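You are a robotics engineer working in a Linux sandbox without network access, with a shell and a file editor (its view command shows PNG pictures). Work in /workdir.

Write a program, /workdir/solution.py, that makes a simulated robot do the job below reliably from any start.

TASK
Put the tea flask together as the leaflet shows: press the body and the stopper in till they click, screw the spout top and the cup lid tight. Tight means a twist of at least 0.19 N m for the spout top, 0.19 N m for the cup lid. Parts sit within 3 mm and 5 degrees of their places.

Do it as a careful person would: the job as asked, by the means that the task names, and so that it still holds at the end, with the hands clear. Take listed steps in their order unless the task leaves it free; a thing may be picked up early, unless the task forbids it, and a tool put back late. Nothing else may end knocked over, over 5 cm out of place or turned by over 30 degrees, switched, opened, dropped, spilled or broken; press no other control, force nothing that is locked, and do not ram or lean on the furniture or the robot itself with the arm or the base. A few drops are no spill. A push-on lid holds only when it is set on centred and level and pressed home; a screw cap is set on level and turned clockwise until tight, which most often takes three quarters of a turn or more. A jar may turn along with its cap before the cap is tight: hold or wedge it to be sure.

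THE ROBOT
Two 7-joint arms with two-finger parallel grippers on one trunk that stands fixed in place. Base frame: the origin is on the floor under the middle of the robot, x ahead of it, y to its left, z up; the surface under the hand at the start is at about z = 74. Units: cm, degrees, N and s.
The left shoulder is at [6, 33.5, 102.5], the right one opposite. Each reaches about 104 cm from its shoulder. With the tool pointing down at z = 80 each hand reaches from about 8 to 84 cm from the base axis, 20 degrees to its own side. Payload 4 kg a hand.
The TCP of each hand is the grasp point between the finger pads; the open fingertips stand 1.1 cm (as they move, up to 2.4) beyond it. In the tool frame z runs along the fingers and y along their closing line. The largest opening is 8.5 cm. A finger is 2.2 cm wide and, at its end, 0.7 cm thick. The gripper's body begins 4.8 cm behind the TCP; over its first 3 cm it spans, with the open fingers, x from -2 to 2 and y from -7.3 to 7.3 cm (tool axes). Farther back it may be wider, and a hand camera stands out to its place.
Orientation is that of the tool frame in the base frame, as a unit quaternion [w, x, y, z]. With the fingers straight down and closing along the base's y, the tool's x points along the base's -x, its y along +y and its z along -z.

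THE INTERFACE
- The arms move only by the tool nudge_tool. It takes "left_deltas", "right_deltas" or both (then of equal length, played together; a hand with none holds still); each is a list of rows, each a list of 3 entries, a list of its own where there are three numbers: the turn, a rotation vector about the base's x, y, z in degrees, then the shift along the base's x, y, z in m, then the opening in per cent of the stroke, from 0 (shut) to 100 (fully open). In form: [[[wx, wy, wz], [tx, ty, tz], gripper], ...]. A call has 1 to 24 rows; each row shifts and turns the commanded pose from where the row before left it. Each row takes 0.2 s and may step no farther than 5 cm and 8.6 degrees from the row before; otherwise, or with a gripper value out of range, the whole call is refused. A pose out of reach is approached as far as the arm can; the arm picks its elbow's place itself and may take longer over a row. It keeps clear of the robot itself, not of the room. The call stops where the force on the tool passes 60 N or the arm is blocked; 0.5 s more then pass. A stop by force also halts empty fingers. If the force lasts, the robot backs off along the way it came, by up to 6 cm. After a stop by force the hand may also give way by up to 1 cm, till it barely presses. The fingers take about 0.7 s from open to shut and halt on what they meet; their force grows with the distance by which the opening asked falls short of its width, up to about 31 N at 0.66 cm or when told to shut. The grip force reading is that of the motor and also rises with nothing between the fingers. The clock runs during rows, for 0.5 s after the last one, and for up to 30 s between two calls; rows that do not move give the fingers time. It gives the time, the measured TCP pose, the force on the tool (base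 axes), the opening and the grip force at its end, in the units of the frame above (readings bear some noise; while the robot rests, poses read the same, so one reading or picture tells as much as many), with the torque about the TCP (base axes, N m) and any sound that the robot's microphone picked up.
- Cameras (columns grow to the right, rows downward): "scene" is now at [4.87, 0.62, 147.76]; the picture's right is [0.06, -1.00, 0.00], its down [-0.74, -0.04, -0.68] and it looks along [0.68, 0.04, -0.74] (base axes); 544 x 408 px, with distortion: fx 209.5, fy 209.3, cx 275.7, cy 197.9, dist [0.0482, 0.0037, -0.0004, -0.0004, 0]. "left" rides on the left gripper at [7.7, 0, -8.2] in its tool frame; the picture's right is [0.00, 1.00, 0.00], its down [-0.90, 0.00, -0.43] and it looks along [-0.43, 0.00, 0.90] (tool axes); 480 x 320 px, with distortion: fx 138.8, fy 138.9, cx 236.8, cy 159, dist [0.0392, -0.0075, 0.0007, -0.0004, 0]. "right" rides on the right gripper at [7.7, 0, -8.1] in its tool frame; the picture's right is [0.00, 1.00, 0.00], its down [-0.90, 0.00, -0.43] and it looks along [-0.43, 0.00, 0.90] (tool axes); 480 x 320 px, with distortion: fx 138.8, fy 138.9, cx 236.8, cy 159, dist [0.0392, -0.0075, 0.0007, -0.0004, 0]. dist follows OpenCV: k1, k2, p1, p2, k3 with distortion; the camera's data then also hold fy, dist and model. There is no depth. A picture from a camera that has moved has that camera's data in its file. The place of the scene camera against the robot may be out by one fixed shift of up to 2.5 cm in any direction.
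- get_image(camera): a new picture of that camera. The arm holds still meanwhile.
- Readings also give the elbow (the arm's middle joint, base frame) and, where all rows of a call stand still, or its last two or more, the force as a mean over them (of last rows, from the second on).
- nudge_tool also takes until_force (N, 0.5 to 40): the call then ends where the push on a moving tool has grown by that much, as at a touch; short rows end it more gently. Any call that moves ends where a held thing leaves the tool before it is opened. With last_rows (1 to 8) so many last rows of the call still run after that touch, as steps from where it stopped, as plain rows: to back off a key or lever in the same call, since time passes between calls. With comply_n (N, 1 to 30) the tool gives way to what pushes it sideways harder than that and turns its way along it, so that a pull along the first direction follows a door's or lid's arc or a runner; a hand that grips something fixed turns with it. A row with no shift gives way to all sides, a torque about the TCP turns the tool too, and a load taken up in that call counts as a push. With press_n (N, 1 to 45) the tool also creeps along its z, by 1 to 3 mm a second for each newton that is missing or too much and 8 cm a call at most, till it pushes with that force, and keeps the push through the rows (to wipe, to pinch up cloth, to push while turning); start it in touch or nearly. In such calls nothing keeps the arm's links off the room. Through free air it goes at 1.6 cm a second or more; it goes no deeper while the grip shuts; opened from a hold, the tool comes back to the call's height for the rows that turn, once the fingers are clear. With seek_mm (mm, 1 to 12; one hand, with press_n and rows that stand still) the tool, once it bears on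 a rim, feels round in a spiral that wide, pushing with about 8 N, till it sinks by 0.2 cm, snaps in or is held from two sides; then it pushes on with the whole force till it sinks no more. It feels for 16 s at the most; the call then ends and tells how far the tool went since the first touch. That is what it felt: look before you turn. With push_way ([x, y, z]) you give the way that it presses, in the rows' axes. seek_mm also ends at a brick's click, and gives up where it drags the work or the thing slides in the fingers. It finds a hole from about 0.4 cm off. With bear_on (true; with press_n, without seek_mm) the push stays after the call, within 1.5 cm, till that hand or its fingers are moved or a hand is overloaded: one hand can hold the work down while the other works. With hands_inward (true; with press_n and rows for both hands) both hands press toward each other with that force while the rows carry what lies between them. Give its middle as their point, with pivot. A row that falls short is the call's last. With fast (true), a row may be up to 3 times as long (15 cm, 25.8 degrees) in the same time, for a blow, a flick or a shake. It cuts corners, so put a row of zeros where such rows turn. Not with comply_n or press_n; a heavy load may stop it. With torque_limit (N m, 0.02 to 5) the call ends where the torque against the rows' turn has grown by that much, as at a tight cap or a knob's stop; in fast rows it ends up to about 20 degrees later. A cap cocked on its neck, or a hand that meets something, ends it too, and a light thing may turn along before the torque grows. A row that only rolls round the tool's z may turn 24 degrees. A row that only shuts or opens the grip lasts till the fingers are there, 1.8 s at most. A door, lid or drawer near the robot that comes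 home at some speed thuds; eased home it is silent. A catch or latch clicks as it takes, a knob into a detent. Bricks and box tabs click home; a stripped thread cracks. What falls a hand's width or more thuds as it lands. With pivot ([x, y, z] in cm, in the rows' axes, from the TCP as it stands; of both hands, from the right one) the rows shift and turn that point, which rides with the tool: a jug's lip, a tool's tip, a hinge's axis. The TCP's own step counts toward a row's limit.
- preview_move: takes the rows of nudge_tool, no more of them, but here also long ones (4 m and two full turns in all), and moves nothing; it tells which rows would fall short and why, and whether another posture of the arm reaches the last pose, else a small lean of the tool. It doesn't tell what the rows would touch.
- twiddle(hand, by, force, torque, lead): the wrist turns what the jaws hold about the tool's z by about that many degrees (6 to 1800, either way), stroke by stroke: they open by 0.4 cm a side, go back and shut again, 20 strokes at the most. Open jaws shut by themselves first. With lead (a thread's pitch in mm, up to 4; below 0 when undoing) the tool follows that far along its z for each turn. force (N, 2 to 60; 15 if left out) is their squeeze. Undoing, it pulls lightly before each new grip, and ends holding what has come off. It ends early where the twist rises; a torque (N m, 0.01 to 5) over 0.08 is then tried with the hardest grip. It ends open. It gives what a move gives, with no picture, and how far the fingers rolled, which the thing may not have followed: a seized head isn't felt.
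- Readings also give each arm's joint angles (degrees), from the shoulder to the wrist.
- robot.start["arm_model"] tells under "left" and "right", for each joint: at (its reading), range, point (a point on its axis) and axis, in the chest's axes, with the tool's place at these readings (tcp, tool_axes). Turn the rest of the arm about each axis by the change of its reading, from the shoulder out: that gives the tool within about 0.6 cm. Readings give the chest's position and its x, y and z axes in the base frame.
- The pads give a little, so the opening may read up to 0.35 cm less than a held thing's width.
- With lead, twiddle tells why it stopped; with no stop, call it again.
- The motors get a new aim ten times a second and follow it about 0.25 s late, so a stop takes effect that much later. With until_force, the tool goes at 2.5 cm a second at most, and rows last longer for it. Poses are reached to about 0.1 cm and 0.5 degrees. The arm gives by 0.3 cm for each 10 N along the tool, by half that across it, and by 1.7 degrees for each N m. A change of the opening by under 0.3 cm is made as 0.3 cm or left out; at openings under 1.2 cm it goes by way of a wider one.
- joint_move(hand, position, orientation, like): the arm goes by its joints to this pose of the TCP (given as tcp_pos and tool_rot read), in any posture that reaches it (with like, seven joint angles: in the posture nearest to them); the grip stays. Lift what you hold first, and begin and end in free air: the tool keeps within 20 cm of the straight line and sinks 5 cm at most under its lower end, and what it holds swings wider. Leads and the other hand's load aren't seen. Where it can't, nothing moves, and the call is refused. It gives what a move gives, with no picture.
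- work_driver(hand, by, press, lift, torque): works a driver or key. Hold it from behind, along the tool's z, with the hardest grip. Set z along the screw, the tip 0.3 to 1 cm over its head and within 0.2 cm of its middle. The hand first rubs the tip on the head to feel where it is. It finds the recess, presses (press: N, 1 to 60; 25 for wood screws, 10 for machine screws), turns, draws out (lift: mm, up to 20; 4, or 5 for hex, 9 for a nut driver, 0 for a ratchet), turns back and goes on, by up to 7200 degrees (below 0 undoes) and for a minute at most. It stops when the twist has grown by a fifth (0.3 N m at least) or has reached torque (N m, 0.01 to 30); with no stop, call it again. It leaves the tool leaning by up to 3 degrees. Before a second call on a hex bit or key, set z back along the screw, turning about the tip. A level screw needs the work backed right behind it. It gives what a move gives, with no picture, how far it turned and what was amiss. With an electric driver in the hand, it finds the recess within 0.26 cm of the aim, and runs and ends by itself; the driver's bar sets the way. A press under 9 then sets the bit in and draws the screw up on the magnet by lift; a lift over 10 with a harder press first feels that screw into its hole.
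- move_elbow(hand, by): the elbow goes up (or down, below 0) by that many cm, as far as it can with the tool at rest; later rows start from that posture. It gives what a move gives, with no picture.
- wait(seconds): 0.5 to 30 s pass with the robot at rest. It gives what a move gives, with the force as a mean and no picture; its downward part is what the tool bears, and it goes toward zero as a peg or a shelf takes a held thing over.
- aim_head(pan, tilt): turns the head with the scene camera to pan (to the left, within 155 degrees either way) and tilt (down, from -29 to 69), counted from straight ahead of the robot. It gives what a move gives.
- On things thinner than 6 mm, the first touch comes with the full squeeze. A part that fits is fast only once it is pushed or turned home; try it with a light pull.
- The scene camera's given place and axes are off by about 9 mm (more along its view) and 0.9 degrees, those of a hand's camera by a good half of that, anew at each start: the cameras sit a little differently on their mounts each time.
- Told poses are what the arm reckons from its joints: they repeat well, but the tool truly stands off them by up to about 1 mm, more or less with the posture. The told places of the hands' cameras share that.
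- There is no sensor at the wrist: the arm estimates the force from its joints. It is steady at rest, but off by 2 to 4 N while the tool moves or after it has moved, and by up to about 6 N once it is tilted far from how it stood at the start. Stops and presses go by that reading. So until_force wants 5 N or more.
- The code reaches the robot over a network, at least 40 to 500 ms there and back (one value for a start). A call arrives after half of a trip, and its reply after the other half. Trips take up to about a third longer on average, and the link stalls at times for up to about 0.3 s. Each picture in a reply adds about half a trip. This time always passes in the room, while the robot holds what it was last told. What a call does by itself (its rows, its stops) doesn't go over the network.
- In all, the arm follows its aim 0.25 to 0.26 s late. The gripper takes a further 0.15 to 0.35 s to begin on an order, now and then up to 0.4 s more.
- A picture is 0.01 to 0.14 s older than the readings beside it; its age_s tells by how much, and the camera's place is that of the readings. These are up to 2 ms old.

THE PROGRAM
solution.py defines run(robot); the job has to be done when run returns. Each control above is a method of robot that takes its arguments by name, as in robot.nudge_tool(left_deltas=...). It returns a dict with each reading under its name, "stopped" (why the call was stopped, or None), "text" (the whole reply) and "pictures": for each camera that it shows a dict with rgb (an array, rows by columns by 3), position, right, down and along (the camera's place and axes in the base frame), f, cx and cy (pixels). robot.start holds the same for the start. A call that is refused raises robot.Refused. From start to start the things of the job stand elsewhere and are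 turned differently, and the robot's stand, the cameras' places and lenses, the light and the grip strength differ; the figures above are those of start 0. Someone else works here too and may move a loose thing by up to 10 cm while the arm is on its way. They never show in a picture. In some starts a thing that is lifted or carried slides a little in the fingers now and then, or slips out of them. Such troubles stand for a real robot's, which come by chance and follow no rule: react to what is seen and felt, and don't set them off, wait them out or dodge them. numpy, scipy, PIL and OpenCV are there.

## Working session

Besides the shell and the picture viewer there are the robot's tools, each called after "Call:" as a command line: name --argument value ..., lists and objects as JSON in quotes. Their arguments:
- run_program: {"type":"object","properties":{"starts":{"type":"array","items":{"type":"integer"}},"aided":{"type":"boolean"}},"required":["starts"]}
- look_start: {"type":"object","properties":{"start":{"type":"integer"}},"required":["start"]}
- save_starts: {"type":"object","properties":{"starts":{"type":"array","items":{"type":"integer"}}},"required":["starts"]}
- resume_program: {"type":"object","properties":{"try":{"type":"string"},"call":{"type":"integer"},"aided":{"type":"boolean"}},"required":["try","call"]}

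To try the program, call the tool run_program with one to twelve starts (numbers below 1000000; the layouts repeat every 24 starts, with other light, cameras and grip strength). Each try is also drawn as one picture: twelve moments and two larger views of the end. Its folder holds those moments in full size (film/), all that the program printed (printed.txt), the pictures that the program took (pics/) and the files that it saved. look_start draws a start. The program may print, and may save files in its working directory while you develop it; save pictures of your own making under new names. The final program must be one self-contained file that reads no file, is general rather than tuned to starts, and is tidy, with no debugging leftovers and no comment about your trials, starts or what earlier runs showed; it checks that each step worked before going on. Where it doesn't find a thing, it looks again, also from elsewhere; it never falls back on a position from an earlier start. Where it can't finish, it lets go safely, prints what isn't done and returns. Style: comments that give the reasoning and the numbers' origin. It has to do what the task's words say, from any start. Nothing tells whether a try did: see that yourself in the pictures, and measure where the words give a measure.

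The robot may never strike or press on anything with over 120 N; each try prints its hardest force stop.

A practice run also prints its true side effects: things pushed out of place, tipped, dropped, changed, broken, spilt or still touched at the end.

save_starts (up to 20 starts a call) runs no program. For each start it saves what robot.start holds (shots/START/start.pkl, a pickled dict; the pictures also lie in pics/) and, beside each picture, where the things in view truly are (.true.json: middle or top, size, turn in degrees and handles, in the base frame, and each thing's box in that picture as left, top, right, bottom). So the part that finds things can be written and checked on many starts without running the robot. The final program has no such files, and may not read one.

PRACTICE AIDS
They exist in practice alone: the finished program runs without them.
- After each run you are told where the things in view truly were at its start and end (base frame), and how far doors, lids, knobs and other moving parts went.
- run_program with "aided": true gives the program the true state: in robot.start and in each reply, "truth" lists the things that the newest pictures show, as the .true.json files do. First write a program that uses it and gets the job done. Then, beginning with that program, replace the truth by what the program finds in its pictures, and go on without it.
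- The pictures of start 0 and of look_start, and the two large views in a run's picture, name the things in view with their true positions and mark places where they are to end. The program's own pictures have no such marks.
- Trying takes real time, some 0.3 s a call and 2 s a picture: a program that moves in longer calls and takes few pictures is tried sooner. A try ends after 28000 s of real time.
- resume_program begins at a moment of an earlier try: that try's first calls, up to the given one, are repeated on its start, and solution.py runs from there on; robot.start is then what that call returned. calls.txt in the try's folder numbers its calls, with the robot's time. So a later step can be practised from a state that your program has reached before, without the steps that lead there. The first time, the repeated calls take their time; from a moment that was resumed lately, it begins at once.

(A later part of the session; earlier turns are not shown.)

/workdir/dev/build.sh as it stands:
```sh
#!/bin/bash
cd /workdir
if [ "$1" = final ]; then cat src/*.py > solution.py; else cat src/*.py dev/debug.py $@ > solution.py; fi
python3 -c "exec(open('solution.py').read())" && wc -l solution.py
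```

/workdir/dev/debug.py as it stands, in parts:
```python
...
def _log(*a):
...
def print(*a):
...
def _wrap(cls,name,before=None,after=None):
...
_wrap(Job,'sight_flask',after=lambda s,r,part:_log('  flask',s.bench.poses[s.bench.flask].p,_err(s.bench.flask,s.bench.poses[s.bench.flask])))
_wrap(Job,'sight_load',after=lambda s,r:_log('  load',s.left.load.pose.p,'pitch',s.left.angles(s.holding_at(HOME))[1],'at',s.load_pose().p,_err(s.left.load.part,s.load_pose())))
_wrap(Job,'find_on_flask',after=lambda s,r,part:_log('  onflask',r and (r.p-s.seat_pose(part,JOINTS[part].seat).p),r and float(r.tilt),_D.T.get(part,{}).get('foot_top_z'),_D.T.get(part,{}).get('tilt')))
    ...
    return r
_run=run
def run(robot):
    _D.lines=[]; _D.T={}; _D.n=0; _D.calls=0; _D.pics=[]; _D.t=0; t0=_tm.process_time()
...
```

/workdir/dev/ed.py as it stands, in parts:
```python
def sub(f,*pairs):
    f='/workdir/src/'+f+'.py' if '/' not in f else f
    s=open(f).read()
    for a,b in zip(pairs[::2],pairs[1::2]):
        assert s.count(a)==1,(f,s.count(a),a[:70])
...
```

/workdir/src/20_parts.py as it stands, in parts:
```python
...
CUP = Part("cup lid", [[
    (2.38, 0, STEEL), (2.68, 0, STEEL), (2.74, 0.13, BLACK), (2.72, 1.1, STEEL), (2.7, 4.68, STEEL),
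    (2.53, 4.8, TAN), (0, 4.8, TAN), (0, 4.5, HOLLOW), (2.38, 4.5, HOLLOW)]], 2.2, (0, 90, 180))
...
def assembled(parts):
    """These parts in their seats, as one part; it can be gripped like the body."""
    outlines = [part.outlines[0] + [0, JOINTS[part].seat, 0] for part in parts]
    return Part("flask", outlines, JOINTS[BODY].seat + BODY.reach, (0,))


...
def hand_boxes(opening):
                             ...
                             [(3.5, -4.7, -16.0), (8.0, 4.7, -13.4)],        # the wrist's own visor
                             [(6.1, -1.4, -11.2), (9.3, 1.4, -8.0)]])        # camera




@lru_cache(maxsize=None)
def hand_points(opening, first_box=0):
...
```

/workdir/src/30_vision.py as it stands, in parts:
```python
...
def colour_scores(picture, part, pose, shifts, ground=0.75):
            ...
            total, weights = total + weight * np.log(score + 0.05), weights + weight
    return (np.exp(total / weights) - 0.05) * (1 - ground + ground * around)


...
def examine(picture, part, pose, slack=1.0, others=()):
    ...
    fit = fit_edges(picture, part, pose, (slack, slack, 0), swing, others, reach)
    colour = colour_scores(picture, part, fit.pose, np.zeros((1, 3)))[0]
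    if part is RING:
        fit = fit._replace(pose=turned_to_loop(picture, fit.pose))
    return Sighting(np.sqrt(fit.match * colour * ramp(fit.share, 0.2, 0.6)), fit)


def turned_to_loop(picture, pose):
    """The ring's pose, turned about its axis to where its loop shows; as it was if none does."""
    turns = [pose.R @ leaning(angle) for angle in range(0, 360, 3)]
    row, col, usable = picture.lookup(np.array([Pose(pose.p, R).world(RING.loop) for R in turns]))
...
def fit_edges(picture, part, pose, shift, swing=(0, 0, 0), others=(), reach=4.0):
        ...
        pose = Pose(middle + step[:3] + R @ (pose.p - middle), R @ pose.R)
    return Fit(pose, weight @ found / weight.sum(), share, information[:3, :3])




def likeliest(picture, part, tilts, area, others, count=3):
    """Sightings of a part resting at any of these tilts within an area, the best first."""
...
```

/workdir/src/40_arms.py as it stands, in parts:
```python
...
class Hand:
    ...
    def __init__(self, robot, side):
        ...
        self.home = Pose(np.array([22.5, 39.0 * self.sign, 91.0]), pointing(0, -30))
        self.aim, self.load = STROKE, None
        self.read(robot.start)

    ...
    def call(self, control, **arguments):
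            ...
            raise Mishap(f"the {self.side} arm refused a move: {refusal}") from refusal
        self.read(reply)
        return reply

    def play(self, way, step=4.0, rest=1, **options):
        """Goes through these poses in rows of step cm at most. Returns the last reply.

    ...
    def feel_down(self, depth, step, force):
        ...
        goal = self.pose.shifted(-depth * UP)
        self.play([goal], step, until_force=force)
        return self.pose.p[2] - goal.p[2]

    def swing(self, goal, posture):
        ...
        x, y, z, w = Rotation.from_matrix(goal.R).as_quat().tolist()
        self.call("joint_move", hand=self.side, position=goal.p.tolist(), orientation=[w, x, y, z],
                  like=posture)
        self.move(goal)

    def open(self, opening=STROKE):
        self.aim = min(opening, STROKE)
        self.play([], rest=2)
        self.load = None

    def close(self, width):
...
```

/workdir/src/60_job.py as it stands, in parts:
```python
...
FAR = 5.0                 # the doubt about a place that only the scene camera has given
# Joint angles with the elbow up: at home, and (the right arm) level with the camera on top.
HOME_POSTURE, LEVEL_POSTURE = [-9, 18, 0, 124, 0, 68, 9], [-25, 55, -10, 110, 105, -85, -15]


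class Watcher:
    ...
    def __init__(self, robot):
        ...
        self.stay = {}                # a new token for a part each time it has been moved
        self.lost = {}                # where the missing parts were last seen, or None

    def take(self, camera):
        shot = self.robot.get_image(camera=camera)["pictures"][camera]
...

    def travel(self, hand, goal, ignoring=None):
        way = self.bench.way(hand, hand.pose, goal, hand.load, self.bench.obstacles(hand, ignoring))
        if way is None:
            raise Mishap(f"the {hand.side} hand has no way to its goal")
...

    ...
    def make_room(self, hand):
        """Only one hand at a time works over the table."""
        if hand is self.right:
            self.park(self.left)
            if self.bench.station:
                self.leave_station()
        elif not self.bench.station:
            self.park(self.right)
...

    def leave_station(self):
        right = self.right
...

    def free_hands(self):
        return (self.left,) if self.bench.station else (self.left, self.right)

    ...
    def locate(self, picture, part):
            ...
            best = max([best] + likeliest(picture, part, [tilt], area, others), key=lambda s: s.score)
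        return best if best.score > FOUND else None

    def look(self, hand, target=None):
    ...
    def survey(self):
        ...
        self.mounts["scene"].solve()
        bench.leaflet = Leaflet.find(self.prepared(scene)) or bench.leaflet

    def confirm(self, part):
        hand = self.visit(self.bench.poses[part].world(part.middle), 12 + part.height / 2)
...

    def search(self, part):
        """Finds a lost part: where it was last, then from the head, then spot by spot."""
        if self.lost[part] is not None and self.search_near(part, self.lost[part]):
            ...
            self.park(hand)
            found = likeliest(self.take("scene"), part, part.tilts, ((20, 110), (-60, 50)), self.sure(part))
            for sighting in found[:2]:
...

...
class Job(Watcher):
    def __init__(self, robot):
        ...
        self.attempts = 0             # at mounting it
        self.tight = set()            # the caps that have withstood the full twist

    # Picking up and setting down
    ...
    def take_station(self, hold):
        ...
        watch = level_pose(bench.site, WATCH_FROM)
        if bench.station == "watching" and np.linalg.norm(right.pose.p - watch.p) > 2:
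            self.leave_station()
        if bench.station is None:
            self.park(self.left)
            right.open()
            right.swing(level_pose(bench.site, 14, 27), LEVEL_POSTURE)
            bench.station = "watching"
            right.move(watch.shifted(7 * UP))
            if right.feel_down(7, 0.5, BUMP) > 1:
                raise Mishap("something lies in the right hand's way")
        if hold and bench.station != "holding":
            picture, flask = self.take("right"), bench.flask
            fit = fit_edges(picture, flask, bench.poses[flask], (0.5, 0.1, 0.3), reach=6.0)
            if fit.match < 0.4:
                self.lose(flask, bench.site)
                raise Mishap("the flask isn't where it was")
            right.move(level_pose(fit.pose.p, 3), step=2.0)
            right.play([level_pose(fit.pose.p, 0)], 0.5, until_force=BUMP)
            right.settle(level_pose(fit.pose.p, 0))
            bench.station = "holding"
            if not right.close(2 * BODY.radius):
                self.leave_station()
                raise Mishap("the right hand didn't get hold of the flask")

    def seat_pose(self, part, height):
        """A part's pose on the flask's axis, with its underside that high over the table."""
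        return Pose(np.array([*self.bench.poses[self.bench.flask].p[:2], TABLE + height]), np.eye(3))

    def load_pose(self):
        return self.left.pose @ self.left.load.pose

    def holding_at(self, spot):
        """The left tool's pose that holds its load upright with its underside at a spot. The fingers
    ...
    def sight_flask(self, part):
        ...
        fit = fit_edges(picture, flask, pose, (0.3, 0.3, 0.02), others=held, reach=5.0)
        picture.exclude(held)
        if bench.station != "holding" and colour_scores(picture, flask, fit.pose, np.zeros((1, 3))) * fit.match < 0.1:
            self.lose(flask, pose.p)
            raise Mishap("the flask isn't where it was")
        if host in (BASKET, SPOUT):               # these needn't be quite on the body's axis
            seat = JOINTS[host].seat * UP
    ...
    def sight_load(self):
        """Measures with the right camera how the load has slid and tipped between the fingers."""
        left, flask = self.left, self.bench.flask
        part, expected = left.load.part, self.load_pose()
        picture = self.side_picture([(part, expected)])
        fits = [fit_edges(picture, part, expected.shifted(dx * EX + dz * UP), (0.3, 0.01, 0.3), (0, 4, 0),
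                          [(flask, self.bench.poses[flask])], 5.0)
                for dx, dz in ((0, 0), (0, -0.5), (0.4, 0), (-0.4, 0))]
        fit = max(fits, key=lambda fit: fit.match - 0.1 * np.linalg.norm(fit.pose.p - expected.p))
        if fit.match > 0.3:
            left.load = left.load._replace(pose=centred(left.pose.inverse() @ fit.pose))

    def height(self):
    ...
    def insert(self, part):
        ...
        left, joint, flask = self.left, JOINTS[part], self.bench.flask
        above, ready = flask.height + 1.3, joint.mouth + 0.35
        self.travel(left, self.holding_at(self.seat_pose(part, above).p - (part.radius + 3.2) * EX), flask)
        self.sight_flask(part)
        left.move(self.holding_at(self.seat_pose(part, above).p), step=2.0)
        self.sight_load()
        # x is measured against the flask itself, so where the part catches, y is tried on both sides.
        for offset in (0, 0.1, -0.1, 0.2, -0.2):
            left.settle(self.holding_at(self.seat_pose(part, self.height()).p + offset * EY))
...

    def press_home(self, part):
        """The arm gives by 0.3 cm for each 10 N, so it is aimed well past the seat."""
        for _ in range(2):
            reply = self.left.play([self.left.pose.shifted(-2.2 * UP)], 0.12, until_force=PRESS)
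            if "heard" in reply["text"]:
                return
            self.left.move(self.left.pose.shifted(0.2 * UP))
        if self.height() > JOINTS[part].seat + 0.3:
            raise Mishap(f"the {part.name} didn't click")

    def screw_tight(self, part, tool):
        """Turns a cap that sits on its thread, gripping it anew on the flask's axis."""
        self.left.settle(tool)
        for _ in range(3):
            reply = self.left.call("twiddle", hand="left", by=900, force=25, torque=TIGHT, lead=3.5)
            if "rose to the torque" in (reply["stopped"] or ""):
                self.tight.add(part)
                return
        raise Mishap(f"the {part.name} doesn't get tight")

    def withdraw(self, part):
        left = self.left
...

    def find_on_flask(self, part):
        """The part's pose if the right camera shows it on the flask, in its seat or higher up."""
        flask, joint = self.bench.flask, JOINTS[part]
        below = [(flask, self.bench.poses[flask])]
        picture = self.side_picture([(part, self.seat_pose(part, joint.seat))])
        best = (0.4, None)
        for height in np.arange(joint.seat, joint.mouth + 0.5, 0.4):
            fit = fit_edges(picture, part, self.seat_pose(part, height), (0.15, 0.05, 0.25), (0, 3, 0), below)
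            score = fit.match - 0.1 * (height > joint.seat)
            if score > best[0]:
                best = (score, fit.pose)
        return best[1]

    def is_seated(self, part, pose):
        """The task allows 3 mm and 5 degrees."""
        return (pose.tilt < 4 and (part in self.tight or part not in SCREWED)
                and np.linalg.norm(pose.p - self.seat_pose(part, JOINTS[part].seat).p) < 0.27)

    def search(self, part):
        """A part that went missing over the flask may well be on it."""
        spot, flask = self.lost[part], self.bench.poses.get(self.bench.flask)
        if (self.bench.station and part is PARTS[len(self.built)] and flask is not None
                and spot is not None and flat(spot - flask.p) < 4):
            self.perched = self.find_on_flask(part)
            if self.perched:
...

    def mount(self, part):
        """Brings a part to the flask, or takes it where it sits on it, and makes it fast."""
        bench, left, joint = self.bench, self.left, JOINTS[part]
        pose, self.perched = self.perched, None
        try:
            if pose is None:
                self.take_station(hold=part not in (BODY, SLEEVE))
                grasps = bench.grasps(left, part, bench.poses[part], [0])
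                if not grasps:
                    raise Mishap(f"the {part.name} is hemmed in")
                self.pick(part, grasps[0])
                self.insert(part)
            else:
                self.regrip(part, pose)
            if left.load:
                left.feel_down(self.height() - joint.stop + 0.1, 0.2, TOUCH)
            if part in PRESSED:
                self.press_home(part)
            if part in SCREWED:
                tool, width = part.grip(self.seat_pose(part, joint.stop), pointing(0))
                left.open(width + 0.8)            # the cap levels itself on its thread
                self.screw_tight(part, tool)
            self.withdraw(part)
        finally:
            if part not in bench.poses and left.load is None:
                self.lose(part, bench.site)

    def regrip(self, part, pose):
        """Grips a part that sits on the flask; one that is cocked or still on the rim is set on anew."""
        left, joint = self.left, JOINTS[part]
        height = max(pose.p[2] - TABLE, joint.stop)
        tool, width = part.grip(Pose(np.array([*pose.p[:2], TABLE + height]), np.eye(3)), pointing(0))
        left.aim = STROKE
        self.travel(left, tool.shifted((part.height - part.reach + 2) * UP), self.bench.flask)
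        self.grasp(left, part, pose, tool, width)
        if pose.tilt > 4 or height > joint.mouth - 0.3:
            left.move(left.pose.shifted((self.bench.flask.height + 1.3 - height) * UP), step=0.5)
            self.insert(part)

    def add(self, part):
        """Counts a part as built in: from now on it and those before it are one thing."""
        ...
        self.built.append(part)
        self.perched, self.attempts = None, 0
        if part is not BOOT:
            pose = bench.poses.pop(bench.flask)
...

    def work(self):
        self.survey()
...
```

```bash
cd /workdir; cat > tmp/e2.py <<'E'
exec(open('dev/ed.py').read())
sub('20_parts','(2.74, 0.13, BLACK), (2.72, 1.1, STEEL)','(2.74, 0.13, BLACK), (2.72, 1.2, STEEL)',
 '''    outlines = [part.outlines[0] + [0, JOINTS[part].seat, 0] for part in parts]
    return Part("flask", outlines, JOINTS[BODY].seat + BODY.reach, (0,))''',
 '''    outlines = [part.outlines[0] + [0, JOINTS[part].seat, 0] for part in parts]
    return Part("flask", outlines, JOINTS[BODY].seat + BODY.reach, (0, 93))''',
 '''[(6.1, -1.4, -11.2), (9.3, 1.4, -8.0)]])        # camera




''','''[(6.1, -1.4, -11.2), (9.3, 1.4, -8.0)]])        # camera


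''')
sub('30_vision','''    colour = colour_scores(picture, part, fit.pose, np.zeros((1, 3)))[0]
    if part is RING:
        fit = fit._replace(pose=turned_to_loop(picture, fit.pose))
    return Sighting(np.sqrt(fit.match * colour * ramp(fit.share, 0.2, 0.6)), fit)
''','''    if part is RING:
        fit = fit._replace(pose=turned_to_loop(picture, fit.pose))
    return Sighting(likeness(picture, part, fit) * np.sqrt(ramp(fit.share, 0.2, 0.6)), fit)


def likeness(picture, part, fit, ground=0.75):
    return np.sqrt(fit.match * colour_scores(picture, part, fit.pose, np.zeros((1, 3)), ground)[0])
''','''    return Fit(pose, weight @ found / weight.sum(), share, information[:3, :3])




''','''    return Fit(pose, weight @ found / weight.sum(), share, information[:3, :3])


''','''    return (np.exp(total / weights) - 0.05) * (1 - ground + ground * around)''',
'''    return np.maximum(np.exp(total / weights) - 0.05, 0) * (1 - ground + ground * around)''')
sub('40_arms','''        self.aim, self.load = STROKE, None
''','''        self.aim, self.load, self.clicks = STROKE, None, 0
''','''        self.read(reply)
        return reply
''','''        self.read(reply)
        self.clicks += any(line.startswith("heard") and "snap" in line for line in reply["text"].split("\\n"))
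        return reply
''','''        self.play([goal], step, until_force=force)
        return self.pose.p[2] - goal.p[2]
''','''        stopped = self.play([goal], step, until_force=force)["stopped"]
        short = self.pose.p[2] - goal.p[2]
        if short > 0.2 and not stopped:          # the arm has given way; its aim is still at the goal
            self.play([self.pose.shifted(short * UP)], step=0.6)
        return short
''','''        self.call("joint_move", hand=self.side, position=goal.p.tolist(), orientation=[w, x, y, z],
                  like=posture)
        self.move(goal)
''','''        self.call("joint_move", hand=self.side, position=goal.p.tolist(), orientation=[w, x, y, z],
                  like=posture)
        self.move(goal)

    def twist(self, by, torque):
        """Turns a cap along its thread of 3.5 mm pitch. Returns why that ended."""
        reply = self.call("twiddle", hand=self.side, by=by, force=25, torque=torque, lead=3.5 * np.sign(by))
        return reply["stopped"] or ""
''')
sub('60_job','''# Joint angles with the elbow up: at home, and (the right arm) level with the camera on top.
HOME_POSTURE, LEVEL_POSTURE = [-9, 18, 0, 124, 0, 68, 9], [-25, 55, -10, 110, 105, -85, -15]
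''','''FAINT = 0.32              # enough where it is expected: bare steel may mirror the table
# The right hand turns over between these two poses, high above everything. With them go joint
# angles that have the elbow up; the last are those at home.
HIGH_DOWN, DOWN_POSTURE = Pose(np.array([50.0, -39.0, 108.0]), pointing(0)), [-9, 20, 0, 77, 0, 83, 8]
HIGH_LEVEL, LEVEL_POSTURE = level_pose(HOME, 20, 34), [-40, 40, -11, 107, 121, -100, -32]
HOME_POSTURE = [-9, 18, 0, 124, 0, 68, 9]
''','''    def travel(self, hand, goal, ignoring=None):
        way = self.bench.way(hand, hand.pose, goal, hand.load, self.bench.obstacles(hand, ignoring))
''','''    def travel(self, hand, goal, also=()):
        obstacles = np.array([*self.bench.obstacles(hand), *also])
        way = self.bench.way(hand, hand.pose, goal, hand.load, obstacles)
''','''        if hand is self.right:
            self.park(self.left)
            if self.bench.station:
                self.leave_station()
        elif''','''        if hand is self.right:
            self.park(self.left)
        elif''','''        return best if best.score > FOUND else None
''','''        expected = doubt < FAR and flat(best.fit.pose.p - pose.p) < 0.8
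        return best if best.score > (FAINT if expected else FOUND) else None
''','''((20, 110), (-60, 50)), self.sure(part))''','''ROOM, self.sure(part))''')
between('60_job','    def leave_station(self):','    def free_hands','''    def back_off(self):
        """The right hand lets go of the flask, draws back and rises."""
        right = self.right
        self.park(self.left)
        if self.bench.station == "holding":
            right.open()
            self.bench.station = "watching"
            right.move(right.pose.shifted(-WATCH_FROM * EY), step=1.5)
        right.move(right.pose.shifted(max(0, 94 - right.pose.p[2]) * UP), HIGH_LEVEL, step=3.0)

    def leave_station(self):
        self.back_off()
        self.right.swing(HIGH_DOWN, DOWN_POSTURE)
        self.bench.station = None

''')
sub('60_job','''        self.tight = set()            # the caps that have withstood the full twist
''','''        self.fast = set()             # the parts that have had their full press or twist
''')
between('60_job','        if bench.station == "watching" and np.linalg.norm','    def seat_pose','''        if bench.station is None:
            self.park(self.left)
            right.aim = STROKE
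            self.travel(right, HIGH_DOWN)
            right.swing(HIGH_LEVEL, LEVEL_POSTURE)
            bench.station = "watching"
        if bench.station == "watching" and np.linalg.norm(right.pose.p - watch.p) > 1.5:
            self.back_off()
            right.move(watch.shifted(7 * UP), step=3.0)
            if right.feel_down(7, 0.5, BUMP) > 1:
                raise Mishap("something lies in the right hand's way")
        if hold and bench.station != "holding":
            picture, flask = self.take("right"), bench.flask
            fit = fit_edges(picture, flask, bench.poses[flask], (0.5, 0.1, 0.3), reach=6.0)
            self.check_flask(picture, fit)
            right.move(level_pose(fit.pose.p, 3), step=2.0)
            right.play([level_pose(fit.pose.p, 0)], 0.5, until_force=BUMP)
            right.settle(level_pose(fit.pose.p, 0))
            bench.station = "holding"
            if not right.close(2 * BODY.radius):
                self.back_off()
                self.lose(flask, bench.site)
                raise Mishap("the right hand didn't get hold of the flask")

    def check_flask(self, picture, fit):
        if likeness(picture, self.bench.flask, fit, ground=0) < FAINT:
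            self.lose(self.bench.flask, self.bench.site)
            raise Mishap("the flask isn't where it was")

''')
sub('60_job','''        picture.exclude(held)
        if bench.station != "holding" and colour_scores(picture, flask, fit.pose, np.zeros((1, 3))) * fit.match < 0.1:
            self.lose(flask, pose.p)
            raise Mishap("the flask isn't where it was")
''','''        if bench.station != "holding":
            self.check_flask(picture, fit)
''','''        """Measures with the right camera how the load has slid and tipped between the fingers."""
''','''        """Measures with the right camera how the load has slid and tipped between the fingers.
        Tells whether it could."""
''','''(0.3, 0.01, 0.3), (0, 4, 0),
                          [(flask, self.bench.poses[flask])], 5.0)''','''(0.3, 0.1, 0.3), (0, 4, 0),
                          [(flask, self.bench.poses[flask])], 5.0)''',
'''        if fit.match > 0.3:
            left.load = left.load._replace(pose=centred(left.pose.inverse() @ fit.pose))
''','''        clear = fit.match > 0.4 and fit.share > 0.3
        if clear:
            left.load = left.load._replace(pose=centred(left.pose.inverse() @ fit.pose))
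        return clear or fit.match > 0.28
''',''' - (part.radius + 3.2) * EX), flask)''',''' - (part.radius + 3.2) * EX))''',
'''        self.sight_load()
        # x is''','''        seen = self.sight_load()
        # x is''','''                self.sight_load()
                before = left.pose.p
''','''                seen |= self.sight_load()
                if not seen:
                    raise Mishap(f"the {part.name} has turned in the fingers")
                before = left.pose.p
''')
between('60_job','    def press_home(self, part):','    def withdraw','''    def press_home(self, part):
        """Arm and pads give by 0.5 cm for each 10 N, so the press is aimed well past the seat. A part
        that is home already doesn't click again."""
        left, clicks = self.left, self.left.clicks
        for _ in range(2):
            if left.clicks == clicks:
                left.feel_down(2.6, 0.14, PRESS)
        if left.clicks == clicks and self.height() > JOINTS[part].seat + 0.15:
            raise Mishap(f"the {part.name} didn't click")
        self.fast.add(part)

    def screw_tight(self, part):
        """Lets a cap level itself on its thread, and turns it with a new grip on the flask's axis."""
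        tool, width = part.grip(self.seat_pose(part, min(self.height(), JOINTS[part].stop)), pointing(0))
        self.left.open(width + 0.8)
        self.left.settle(tool)
        if not any("rose to the torque" in self.left.twist(900, TIGHT) for _ in range(3)):
            raise Mishap(f"the {part.name} doesn't get tight")
        self.fast.add(part)

''')
between('60_job','    def find_on_flask(self, part):','    def search(self, part):\n        """A part that went','''    def find_on_flask(self, part):
        """The part's pose if the right camera shows it on the flask, in its seat or higher up."""
        flask, joint = self.bench.flask, JOINTS[part]
        below = [(flask, self.bench.poses[flask])]
        picture = self.side_picture([(part, self.seat_pose(part, joint.seat))])
        best = (0.4, None)                # it scores about 0.5 or more if there, and 0.3 or less if not
        for height in np.arange(joint.seat, joint.mouth + 0.5, 0.4):
            fit = fit_edges(picture, part, self.seat_pose(part, height), (0.15, 0.08, 0.25), (0, 3, 0), below)
            score = likeness(picture, part, fit, ground=0) - 0.03 * (height > joint.seat)
            if score > best[0]:
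                best = (score, fit.pose)
        return best[1]

    def is_seated(self, part, pose):
        """The task allows 3 mm and 5 degrees."""
        off = pose.p - self.seat_pose(part, JOINTS[part].seat).p
        return (pose.tilt < 4 and np.hypot(off[0], off[2]) < 0.27
                and (part in self.fast or part not in PRESSED + SCREWED))

''')
between('60_job','    def mount(self, part):','    def add(self','''    def mount(self, part):
        """Brings a part to the flask, or takes it where it sits on it, and makes it fast."""
        bench, left = self.bench, self.left
        pose, self.perched = self.perched, None
        try:
            self.take_station(hold=part not in (BODY, SLEEVE))
            if pose is None:
                grasps = bench.grasps(left, part, bench.poses[part], [0])
                if not grasps:
                    raise Mishap(f"the {part.name} is hemmed in")
                self.pick(part, grasps[0])
                self.insert(part)
            else:
                self.regrip(part, pose)
            left.feel_down(max(0, self.height() - JOINTS[part].stop) + 0.1, 0.2, TOUCH)
            if part in PRESSED:
                self.press_home(part)
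            if part in SCREWED:
                self.screw_tight(part)
            self.withdraw(part)
        finally:
            if part not in bench.poses and left.load is None:
                self.lose(part, bench.site)

    def regrip(self, part, pose):
        """Grips a part that sits on the flask. One that is cocked or still on the rim is set on anew,
        and so is a cap that got tight short of its seat: that has crossed its thread."""
        left, joint = self.left, JOINTS[part]
        height = pose.p[2] - TABLE if part in SCREWED else max(pose.p[2] - TABLE, joint.stop)
        tool, width = part.grip(Pose(np.array([*pose.p[:2], TABLE + height]), np.eye(3)), pointing(0))
        left.aim = STROKE
        self.travel(left, tool.shifted((part.height - part.reach + 2) * UP), part.footprints(pose))
        self.grasp(left, part, pose, tool, width)
        crossed = part in SCREWED and part in self.fast
        self.fast.discard(part)
        if crossed and "come off" not in left.twist(-1100, 3 * TIGHT):
            left.open(width + PLAY)
            raise Mishap(f"the {part.name} doesn't come off")
        if crossed or pose.tilt > 4 or height > joint.mouth - 0.3:
            left.move(left.pose.shifted((self.bench.flask.height + 1.3 - self.height()) * UP), step=0.5)
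            self.insert(part)

''')
between('60_job','    def work(self):',None,'''    def finish(self):
        """Takes the hands away, and sees from the head that the flask stands by itself."""
        self.park(self.left)
        if self.bench.station:
            self.back_off()
        else:
            self.park(self.right)
        picture, flask = self.take("scene"), self.bench.flask
        self.check_flask(picture, fit_edges(picture, flask, self.bench.poses[flask], (0.5, 0.5, 0.5)))

    def step(self):
        """Does what is next. Tells whether the job is done."""
        if not self.surveyed:
            self.survey()
        while self.lost:
            self.search(next(iter(self.lost)))
        if self.perched:
            part = PARTS[len(self.built)]
            (self.add if self.is_seated(part, self.perched) else self.attempt)(part)
        elif self.set_out():
            pass
        elif len(self.built) < len(PARTS):
            self.attempt(PARTS[len(self.built)])
        else:
            self.finish()
            return True
        return False

    def work(self):
        for mishaps in range(20):
            try:
                if mishaps:
                    self.recover()
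                while not self.step():
                    pass
                return
            except Mishap as mishap:
                print(mishap)
        raise GiveUp("too much has gone wrong")

    def let_go(self):
        """Puts down what is held and takes the hands away, as far as that can still be done."""
        for action in (self.recover, lambda: self.park(self.left), lambda: self.park(self.right)):
            try:
                action()
            except (GiveUp, Mishap) as reason:
                print(reason)


def run(robot):
    job = Job(robot)
    try:
        job.work()
        print("the flask is together")
    except GiveUp as reason:
        job.let_go()
        missing = ", ".join(part.name for part in PARTS[len(job.built):]) or "standing the flask up"
        print(f"stopped: {reason}; not done: {missing}")
''')
sub('60_job','''        self.lost = {}                # where the missing parts were last seen, or None
''','''        self.lost = {}                # where the missing parts were last seen, or None
        self.surveyed = False
''','''        bench.leaflet = Leaflet.find(self.prepared(scene)) or bench.leaflet
''','''        bench.leaflet = Leaflet.find(self.prepared(scene)) or bench.leaflet
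        self.surveyed = True
''','''        if (self.bench.station and part is PARTS[len(self.built)] and flask is not None
                and spot is not None and flat(spot - flask.p) < 4):
''','''        if (self.bench.station and flask is not None and part is PARTS[len(self.built)]
                and spot is not None and flat(spot - flask.p) < 4):
''')
E
python3 tmp/e2.py && dev/build.sh && sed -n '/def recover/,/def finish/p' src/60_job.py
```

```text
1871 solution.py
    def recover(self):
        """Gets the hands empty and up after a mishap."""
        for hand in self.free_hands():
            load = hand.load
            if load and not hand.holds(load.width):
                self.lose(load.part, hand.pose.p)
                hand.load = None
            if hand.load is None and hand.aim == 0:
                hand.open(hand.opening + PLAY)
            if hand.pose.p[2] < 92 or flat(hand.pose.p - self.bench.site) < 9:
                hand.play([hand.pose.shifted((4 if hand.load else 8) * UP)], 1.0, until_force=2 * BUMP)
            if hand.load:
                spots = self.bench.free_spots(load.part, hand.pose.p)
                for tilt in sorted(load.part.tilts):
                    release = self.bench.carry(hand, hand.pose, load, spots, tilt, lambda pose: True)
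                    if release:
                        self.set_down(hand, *release)
                        break
                else:
                    raise GiveUp(f"there is no room to put the {load.part.name} down")
            hand.aim = STROKE

    def finish(self):
```

```bash
cd /workdir; cat > tmp/e3.py <<'E'
exec(open('dev/ed.py').read())
between('60_job','    def press_home(self, part):','    def screw_tight','''    def press_home(self, part):
        """Arm and pads give by 0.5 cm for each 10 N, so the press is aimed well past the seat."""
        for _ in range(2):
            if not self.left.clicked:
                self.left.feel_down(2.6, 0.14, PRESS)
        if not self.left.clicked:
            raise Mishap(f"the {part.name} didn't click")
        self.fast.add(part)

''')
sub('40_arms','self.aim, self.load, self.clicks = STROKE, None, 0','self.aim, self.load = STROKE, None\n        self.clicked = False          # whether a push fit has been heard to snap in',
 'self.clicks += any(','self.clicked |= any(')
sub('60_job','''        above, ready = flask.height + 1.3, joint.mouth + 0.35
''','''        above, ready = flask.height + 1.3, joint.mouth + 0.35
        left.clicked = False
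''','flat(spot - flask.p) < 4):','flat(spot - flask.p) < 9):',
'''            if hand.pose.p[2] < 92 or flat(hand.pose.p - self.bench.site) < 9:
''','''            low = hand.pose.p[2] < 90 or flat(hand.pose.p - self.bench.site) < 9 and hand.pose.p[2] < 100
            if low:
''','''        self.perched, self.attempts = None, 0
''','''        self.perched, self.attempts, self.left.clicked = None, 0, False
''')
sub('dev/debug.py',"_wrap(Job,'sight_load',after=lambda s,r:_log('  load',","_wrap(Job,'sight_load',after=lambda s,r:_log('  load',r,")
s=open('dev/debug.py').read()
s=s.replace("_run=run\n","""_lk=likeness
def likeness(picture,part,fit,ground=0.75):
    r=_lk(picture,part,fit,ground)
    import sys
    who=sys._getframe(1).f_code.co_name
    if who!='examine': _log('      like',who,part.name,float(r))
    return r
_run=run
""")
open('dev/debug.py','w').write(s)
E
python3 tmp/e3.py && dev/build.sh
```

```text
1879 solution.py
```

Call:
run_program --starts '[0,3,6,8,12,15,16,19,21,22,23,4]' --aided true

```text
start 0: the program ran to its end; ended at 1010 s after 404 calls; force stops 0; side effects: none; picture: runs/023_start0/film.png
truly, at the start (base frame, cm): flask boot middle [60.9, 18.6, 74.8], turned 133.0 degrees; cork sleeve middle [70.4, 35.5, 76.4], turned -98.0 degrees; carry ring middle [57.8, -7.0, 74.4], turned 99.0 degrees; tea basket middle [74.3, 4.9, 77.0], turned 33.0 degrees; strainer lid middle [77.7, -30.8, 75.0], turned -120.0 degrees; flask body middle [85.2, 19.8, 76.6], turned -137.0 degrees; spout top middle [71.1, 14.8, 76.8], turned -123.0 degrees; stopper middle [79.1, -14.0, 75.0], turned 16.0 degrees; cup lid middle [70.0, -12.5, 76.4], turned 89.0 degrees
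truly, at the end (base frame, cm): flask boot middle [43.1, -5.4, 74.8], turned 90.0 degrees; cork sleeve middle [43.2, -5.4, 78.0], turned -114.0 degrees; carry ring middle [41.7, -4.8, 84.6], turned 154.0 degrees; flask body middle [43.1, -5.4, 80.6], turned -102.0 degrees; spout top middle [43.1, -5.4, 87.9], turned -117.0 degrees; stopper middle [43.1, -5.4, 90.9], turned 42.0 degrees; cup lid middle [43.1, -5.4, 90.3], turned 146.0 degrees
248 the stopper slipped out of the fingers
1009 the flask is together
cpu 84 pics 102 calls 404

start 3: the program ran to its end; ended at 794 s after 333 calls; force stops 0; side effects: none; picture: runs/023_start3/film.png
truly, at the start (base frame, cm): flask boot middle [69.3, -2.4, 74.8], turned -147.0 degrees; cork sleeve middle [61.6, 18.2, 76.4], turned 144.0 degrees; carry ring middle [74.1, 10.3, 74.4], turned 78.0 degrees; tea basket middle [78.0, -3.2, 77.0], turned 101.0 degrees; strainer lid middle [53.4, 9.2, 75.0], turned 35.0 degrees; flask body middle [87.0, 29.6, 76.6], turned 28.0 degrees; spout top middle [71.6, -13.1, 76.8], turned 112.0 degrees; stopper middle [76.0, -26.1, 75.0], turned 98.0 degrees; cup lid middle [53.4, -5.3, 76.4], turned 27.0 degrees
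truly, at the end (base frame, cm): flask boot middle [43.3, -4.9, 74.8], turned -136.0 degrees; cork sleeve middle [43.3, -5.0, 78.0], turned 149.0 degrees; carry ring middle [44.8, -4.9, 84.6], turned 0.0 degrees; flask body middle [43.3, -4.9, 80.6], turned -11.0 degrees; spout top middle [43.3, -4.9, 87.9], turned 166.0 degrees; stopper middle [43.3, -4.9, 90.9], turned 159.0 degrees; cup lid middle [43.3, -4.9, 90.3], turned 66.0 degrees
794 the flask is together
cpu 52 pics 73 calls 333

start 6: the program ran to its end; ended at 748 s after 314 calls; force stops 0; side effects: none; picture: runs/023_start6/film.png
truly, at the start (base frame, cm): flask boot middle [68.4, -10.6, 74.8], turned -109.0 degrees; cork sleeve middle [60.0, 8.3, 76.4], turned 55.0 degrees; carry ring middle [70.4, 2.2, 74.4], turned -106.0 degrees; tea basket middle [56.7, -5.8, 77.0], turned 165.0 degrees; strainer lid middle [56.4, -23.4, 75.0], turned 127.0 degrees; flask body middle [81.9, -2.4, 76.6], turned 121.0 degrees; spout top middle [69.7, -28.3, 76.8], turned 130.0 degrees; stopper middle [59.5, -46.5, 75.0], turned -44.0 degrees; cup lid middle [80.2, -34.4, 76.4], turned -35.0 degrees
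truly, at the end (base frame, cm): flask boot middle [42.9, -4.9, 74.8], turned -92.0 degrees; cork sleeve middle [42.9, -4.8, 78.0], turned 78.0 degrees; carry ring middle [44.4, -5.2, 84.6], turned -14.0 degrees; flask body middle [42.9, -4.9, 80.6], turned -102.0 degrees; spout top middle [42.9, -4.9, 87.9], turned -139.0 degrees; stopper middle [42.9, -4.9, 90.9], turned 17.0 degrees; cup lid middle [42.9, -4.9, 90.3], turned 34.0 degrees
748 the flask is together
cpu 48 pics 73 calls 314

start 8: the program ran to its end; ended at 308 s after 127 calls; force stops 0; side effects: none; picture: runs/023_start8/film.png
truly, at the start (base frame, cm): flask boot middle [51.3, 13.0, 74.8], turned -123.0 degrees; cork sleeve middle [73.1, 17.8, 76.4], turned 139.0 degrees; carry ring middle [48.8, -0.8, 74.4], turned 32.0 degrees; tea basket middle [72.2, 7.0, 77.0], turned 94.0 degrees; strainer lid middle [80.7, 5.7, 75.0], turned -93.0 degrees; flask body middle [71.3, 30.0, 76.6], turned -139.0 degrees; spout top middle [79.1, -29.5, 76.8], turned 19.0 degrees; stopper middle [66.8, -17.7, 75.0], turned -154.0 degrees; cup lid middle [61.1, 1.3, 76.4], turned 23.0 degrees
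truly, at the end (base frame, cm): flask boot middle [43.2, -5.0, 74.8], turned -131.0 degrees; cork sleeve middle [73.1, 17.8, 76.4], turned 139.0 degrees; carry ring middle [44.6, 24.9, 74.4], turned 56.0 degrees; tea basket middle [57.0, 22.2, 77.0], turned 143.0 degrees; strainer lid middle [57.0, 32.5, 75.0], turned -15.0 degrees; flask body middle [71.3, 35.9, 76.6], turned 72.0 degrees; spout top middle [63.2, 13.1, 76.8], turned 55.0 degrees; stopper middle [42.1, 7.0, 75.0], turned -120.0 degrees; cup lid middle [61.1, 1.3, 76.4], turned 23.0 degrees
290 the left hand has no way to its goal
296 the left hand has no way to its goal
296 the left hand has no way to its goal
296 the left hand has no way to its goal
296 the left hand has no way to its goal
296 the left hand has no way to its goal
296 the left hand has no way to its goal
296 the left hand has no way to its goal
296 the left hand has no way to its goal
296 the left hand has no way to its goal
296 the left hand has no way to its goal
296 the left hand has no way to its goal
296 the left hand has no way to its goal
296 the left hand has no way to its goal
296 the left hand has no way to its goal
296 the left hand has no way to its goal
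296 the left hand has no way to its goal
296 the left hand has no way to its goal
296 the left hand has no way to its goal
296 the left hand has no way to its goal
308 stopped: too much has gone wrong; not done: boot, body, cork sleeve, carry ring, tea basket, strainer lid, spout top, stopper, cup lid
cpu 42 pics 29 calls 127

start 12: the program ran to its end; ended at 257 s after 105 calls; force stops 0; side effects: none; picture: runs/023_start12/film.png
truly, at the start (base frame, cm): flask boot middle [69.7, 7.5, 74.8], turned 98.0 degrees; cork sleeve middle [79.7, 15.9, 76.4], turned -137.0 degrees; carry ring middle [61.1, -1.9, 74.4], turned -6.0 degrees; tea basket middle [48.0, -16.1, 77.0], turned -132.0 degrees; strainer lid middle [69.4, 17.2, 75.0], turned 134.0 degrees; flask body middle [92.0, 36.7, 76.6], turned 12.0 degrees; spout top middle [76.2, -14.0, 76.8], turned 92.0 degrees; stopper middle [57.1, 11.2, 75.0], turned -21.0 degrees; cup lid middle [65.6, -10.5, 76.4], turned 108.0 degrees
truly, at the end (base frame, cm): flask boot middle [43.1, -5.1, 74.8], turned 75.0 degrees; cork sleeve middle [64.4, 26.4, 76.4], turned -131.0 degrees; carry ring middle [61.1, -1.9, 74.4], turned -6.0 degrees; tea basket middle [51.0, 29.4, 77.0], turned -86.0 degrees; strainer lid middle [69.4, 17.2, 75.0], turned 134.0 degrees; flask body middle [92.0, 36.7, 76.6], turned 12.0 degrees; spout top middle [48.1, 6.9, 76.8], turned 101.0 degrees; stopper middle [57.1, 11.2, 75.0], turned -21.0 degrees; cup lid middle [51.2, 19.1, 76.4], turned 137.0 degrees
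257 stopped: no hand can get at the body; not done: boot, body, cork sleeve, carry ring, tea basket, strainer lid, spout top, stopper, cup lid
cpu 31 pics 26 calls 105

start 15: the program ran to its end; ended at 847 s after 338 calls; force stops 0; side effects: none; picture: runs/023_start15/film.png
truly, at the start (base frame, cm): flask boot middle [74.8, -24.8, 74.8], turned -86.0 degrees; cork sleeve middle [81.1, 12.6, 76.4], turned 170.0 degrees; carry ring middle [51.2, 27.8, 74.4], turned 169.0 degrees; tea basket middle [57.2, -2.2, 77.0], turned -10.0 degrees; strainer lid middle [66.2, -18.8, 75.0], turned -173.0 degrees; flask body middle [68.4, 16.4, 76.6], turned -154.0 degrees; spout top middle [76.6, -2.7, 76.8], turned -152.0 degrees; stopper middle [65.9, 2.8, 75.0], turned -91.0 degrees; cup lid middle [50.4, -24.5, 76.4], turned 71.0 degrees
truly, at the end (base frame, cm): flask boot middle [43.0, -5.2, 74.8], turned -15.0 degrees; cork sleeve middle [43.1, -5.2, 78.0], turned -154.0 degrees; carry ring middle [41.4, -5.2, 84.6], turned -178.0 degrees; flask body middle [43.0, -5.2, 80.6], turned 169.0 degrees; spout top middle [43.0, -5.2, 87.9], turned -84.0 degrees; stopper middle [43.0, -5.2, 90.9], turned -89.0 degrees; cup lid middle [43.0, -5.2, 90.3], turned 144.0 degrees
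655 the stopper isn't where it was
846 the flask is together
cpu 54 pics 81 calls 338

start 16: the program ran to its end; ended at 944 s after 381 calls; force stops 0; side effects: none; picture: runs/023_start16/film.png
truly, at the start (base frame, cm): flask boot middle [65.1, -6.4, 74.8], turned 60.0 degrees; cork sleeve middle [71.4, 3.7, 76.4], turned -10.0 degrees; carry ring middle [47.4, -2.8, 74.4], turned -150.0 degrees; tea basket middle [63.6, 11.2, 77.0], turned 29.0 degrees; strainer lid middle [58.8, -21.4, 75.0], turned -92.0 degrees; flask body middle [82.1, 5.3, 76.6], turned 60.0 degrees; spout top middle [70.3, -27.8, 76.8], turned -86.0 degrees; stopper middle [83.2, -33.9, 75.0], turned 118.0 degrees; cup lid middle [77.5, -17.4, 76.4], turned -147.0 degrees
truly, at the end (base frame, cm): flask boot middle [43.1, -5.4, 74.8], turned 70.0 degrees; cork sleeve middle [43.1, -5.4, 78.0], turned 32.0 degrees; carry ring middle [41.6, -5.7, 84.6], turned -170.0 degrees; flask body middle [43.1, -5.4, 80.6], turned -102.0 degrees; spout top middle [43.1, -5.4, 87.9], turned -20.0 degrees; stopper middle [43.1, -5.4, 90.9], turned 141.0 degrees; cup lid middle [43.1, -5.4, 90.3], turned 18.0 degrees
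760 the cup lid met the flask too soon
944 the flask is together
cpu 64 pics 86 calls 381

start 19: the program ran to its end; ended at 823 s after 301 calls; force stops 0; side effects: none; picture: runs/023_start19/film.png
truly, at the start (base frame, cm): flask boot middle [52.7, 16.7, 74.8], turned 58.0 degrees; cork sleeve middle [66.2, 2.0, 76.4], turned 69.0 degrees; carry ring middle [54.2, 7.2, 74.4], turned 175.0 degrees; tea basket middle [55.9, -6.0, 77.0], turned 113.0 degrees; strainer lid middle [47.2, -12.8, 75.0], turned -28.0 degrees; flask body middle [70.4, 18.7, 76.6], turned 55.0 degrees; spout top middle [84.0, 21.8, 76.8], turned 63.0 degrees; stopper middle [62.6, -17.6, 75.0], turned -30.0 degrees; cup lid middle [65.3, -10.5, 76.4], turned 9.0 degrees
truly, at the end (base frame, cm): flask boot middle [43.0, -5.1, 74.8], turned 31.0 degrees; cork sleeve middle [43.0, -5.0, 78.0], turned 100.0 degrees; carry ring middle [41.5, -5.3, 84.6], turned -168.0 degrees; flask body middle [43.0, -5.1, 80.6], turned -102.0 degrees; spout top middle [43.0, -5.1, 87.9], turned 111.0 degrees; stopper middle [43.0, -5.1, 90.9], turned -76.0 degrees; cup lid middle [43.0, -5.1, 90.3], turned 73.0 degrees
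822 the flask is together
cpu 48 pics 69 calls 301

start 21: the program ran to its end; ended at 848 s after 341 calls; force stops 0; side effects: none; picture: runs/023_start21/film.png
truly, at the start (base frame, cm): flask boot middle [61.7, -16.6, 74.8], turned 167.0 degrees; cork sleeve middle [49.6, -2.4, 76.4], turned -106.0 degrees; carry ring middle [57.3, 26.3, 74.4], turned 104.0 degrees; tea basket middle [70.0, -18.3, 77.0], turned -68.0 degrees; strainer lid middle [62.1, -29.3, 75.0], turned 99.0 degrees; flask body middle [63.8, 4.6, 76.6], turned 156.0 degrees; spout top middle [34.3, -19.5, 76.8], turned -177.0 degrees; stopper middle [49.7, -20.5, 75.0], turned 82.0 degrees; cup lid middle [61.7, -6.9, 76.4], turned 114.0 degrees; leaflet middle [89.5, 5.5, 87.3], turned -91.0 degrees
truly, at the end (base frame, cm): flask boot middle [43.0, -5.3, 74.8], turned 143.0 degrees; cork sleeve middle [43.0, -5.3, 78.0], turned -70.0 degrees; carry ring middle [41.6, -4.6, 84.6], turned 154.0 degrees; flask body middle [43.0, -5.3, 80.6], turned 147.0 degrees; spout top middle [43.0, -5.2, 87.9], turned -55.0 degrees; stopper middle [43.0, -5.2, 90.9], turned 61.0 degrees; cup lid middle [43.0, -5.2, 90.3], turned 138.0 degrees
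848 the flask is together
cpu 67 pics 76 calls 341

start 22: the program ran to its end; ended at 947 s after 366 calls; force stops 0; side effects: none; picture: runs/023_start22/film.png
truly, at the start (base frame, cm): flask boot middle [55.3, 1.2, 74.8], turned -14.0 degrees; cork sleeve middle [46.8, -15.0, 76.4], turned -112.0 degrees; carry ring middle [73.7, -15.1, 74.4], turned -10.0 degrees; tea basket middle [56.5, -24.9, 77.0], turned 31.0 degrees; strainer lid middle [55.9, -12.7, 75.0], turned 82.0 degrees; flask body middle [68.4, 14.4, 76.6], turned 106.0 degrees; spout top middle [64.6, -26.7, 76.8], turned -101.0 degrees; stopper middle [64.3, -42.1, 75.0], turned 13.0 degrees; cup lid middle [51.1, -49.1, 76.4], turned -95.0 degrees
truly, at the end (base frame, cm): flask boot middle [43.0, -5.3, 74.8], turned -35.0 degrees; cork sleeve middle [43.0, -5.3, 78.0], turned -56.0 degrees; carry ring middle [44.5, -5.2, 84.6], turned 11.0 degrees; flask body middle [43.0, -5.4, 80.6], turned -102.0 degrees; spout top middle [43.0, -5.4, 87.9], turned -20.0 degrees; stopper middle [43.0, -5.4, 90.9], turned 45.0 degrees; cup lid middle [43.0, -5.4, 90.3], turned 125.0 degrees
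352 the boot slipped out of the fingers
444 the right arm refused a move: it found no way there; nothing moved
650 the strainer lid slipped out of the fingers
946 the flask is together
cpu 80 pics 82 calls 365

start 23: the program ran to its end; ended at 1072 s after 383 calls; force stops 0; side effects: none; picture: runs/023_start23/film.png
truly, at the start (base frame, cm): flask boot middle [51.8, 3.1, 74.8], turned -88.0 degrees; cork sleeve middle [70.8, -2.7, 76.4], turned -85.0 degrees; carry ring middle [62.9, 9.9, 74.4], turned -177.0 degrees; tea basket middle [58.9, -6.4, 77.0], turned -126.0 degrees; strainer lid middle [77.5, -14.6, 75.0], turned -11.0 degrees; flask body middle [78.1, 15.6, 76.6], turned 180.0 degrees; spout top middle [67.6, -22.8, 76.8], turned -52.0 degrees; stopper middle [52.5, -9.8, 75.0], turned -8.0 degrees; cup lid middle [53.6, -22.7, 76.4], turned 11.0 degrees
truly, at the end (base frame, cm): flask boot middle [43.1, -5.3, 74.8], turned -101.0 degrees; cork sleeve middle [43.1, -5.4, 78.0], turned -100.0 degrees; carry ring middle [41.5, -5.8, 84.6], turned -169.0 degrees; flask body middle [43.1, -5.4, 80.6], turned -12.0 degrees; spout top middle [43.1, -5.4, 87.9], turned 69.0 degrees; stopper middle [43.1, -5.4, 90.9], turned -13.0 degrees; cup lid middle [43.1, -5.4, 90.3], turned 68.0 degrees
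347 the body slipped out of the fingers
644 the tea basket slipped out of the fingers
747 the spout top isn't where it was
1071 the flask is together
cpu 86 pics 85 calls 383

start 4: the program ran to its end; ended at 736 s after 303 calls; force stops 0; side effects: none; picture: runs/023_start4/film.png
truly, at the start (base frame, cm): flask boot middle [60.5, 5.6, 74.8], turned 75.0 degrees; cork sleeve middle [59.3, 40.4, 76.4], turned -79.0 degrees; carry ring middle [72.1, 7.4, 74.4], turned -123.0 degrees; tea basket middle [71.3, -5.2, 77.0], turned -70.0 degrees; strainer lid middle [56.1, -24.1, 75.0], turned -63.0 degrees; flask body middle [56.2, 18.9, 76.6], turned 14.0 degrees; spout top middle [66.8, 28.4, 76.8], turned 82.0 degrees; stopper middle [38.6, 4.7, 75.0], turned -123.0 degrees; cup lid middle [61.5, -12.1, 76.4], turned 24.0 degrees; leaflet middle [90.6, 16.7, 87.3], turned -92.0 degrees
truly, at the end (base frame, cm): flask boot middle [42.3, -4.0, 74.8], turned 77.0 degrees; cork sleeve middle [42.3, -4.0, 78.0], turned -86.0 degrees; carry ring middle [40.9, -4.5, 84.6], turned -169.0 degrees; flask body middle [42.3, -4.1, 80.6], turned -79.0 degrees; spout top middle [42.3, -4.1, 87.9], turned 86.0 degrees; stopper middle [42.3, -4.1, 90.9], turned 177.0 degrees; cup lid middle [42.3, -4.1, 90.3], turned 101.0 degrees
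736 the flask is together
cpu 49 pics 71 calls 303
```

```bash
cd /workdir; wc -l solution.py; ls runs | tail -12 | tr '\n' ' '; echo; tail -32 runs/023_start4/log.txt | grep -v '      fit' | cut -c1-230
```

```text
1879 solution.py
023_start0 023_start12 023_start15 023_start16 023_start19 023_start21 023_start22 023_start23 023_start3 023_start4 023_start6 023_start8 
 719.6 c294    . twidd l 0 {'by': 900} [42.33, -4.02, 92.34] F [1.3, -1.0, -0.6] w 6.79 q [28, 38, -30, 82, 19, 65, 64] the twist at the wrist rose to the torque asked for ['fingers rolled: 715.0', 'strokes: 6']
 720.6 c295    . nudge l 2  [42.33, -4.01, 92.32] F [1.4, -1.0, -0.5] w 6.79 q [28, 38, -30, 82, 19, 65, 64]  
 721.8 c296    . nudge l 3  [42.3, -4.03, 93.86] F [-0.2, -1.0, -0.9] w 6.79 q [28, 36, -30, 81, 19, 67, 64]  
 723.4 c297    . nudge l 5  [42.32, -3.98, 100.85] F [0.4, -2.2, -1.3] w 6.79 q [28, 33, -31, 73, 17, 78, 66]  
 723.4 c297   LOSE cup lid [42.45 -4.07 74.  ] [42.3 -4.  90.3]
 723.4 c298   pic 70 right call 298
 723.4 c298       like find_on_flask cup lid 0.76
 723.4 c298       like find_on_flask cup lid 0.43
 723.4 c298       like find_on_flask cup lid 0.34
 723.4 c298       like find_on_flask cup lid 0.29
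 723.4 c298       like find_on_flask cup lid 0.2
 723.4 c298       like find_on_flask cup lid 0.17
 723.4 c298       like find_on_flask cup lid 0.13
 723.4 c298   onflask [-0.01 -0.03  0.01] 0.07 [87.9, 92.7] 0
 723.4 c298   record flask [42.45 -4.07 74.  ] 0 0.2 err[ 0.15 -0.07  0.  ] tilt0
 723.4 c298 PRINT the cup lid is in place
 728.9 c299    . nudge l 21  [22.5, 38.99, 90.94] F [2.0, -1.0, 0.0] w 6.79 q [-5, 18, 7, 124, 4, 68, 10]  
 730.5 c300    . nudge r 2  [42.55, -4.94, 82.28] F [-1.0, 2.8, 0.9] w 8.5 q [-20, 78, -19, 112, 103, -70, 4]  
 732.5 c301    . nudge r 7  [42.5, -12.96, 82.33] F [1.2, 0.2, -0.5] w 8.5 q [-27, 76, -13, 110, 113, -76, 0]  
 735.5 c302    . nudge r 12  [43.02, -25.64, 107.99] F [-0.4, 1.2, 0.1] w 8.5 q [-42, 41, -14, 107, 121, -100, -32]  
 735.5 c303   pic 71 scene call 303
 735.5 c303       like check_flask flask 0.66
 735.5 c303 PRINT the flask is together
```

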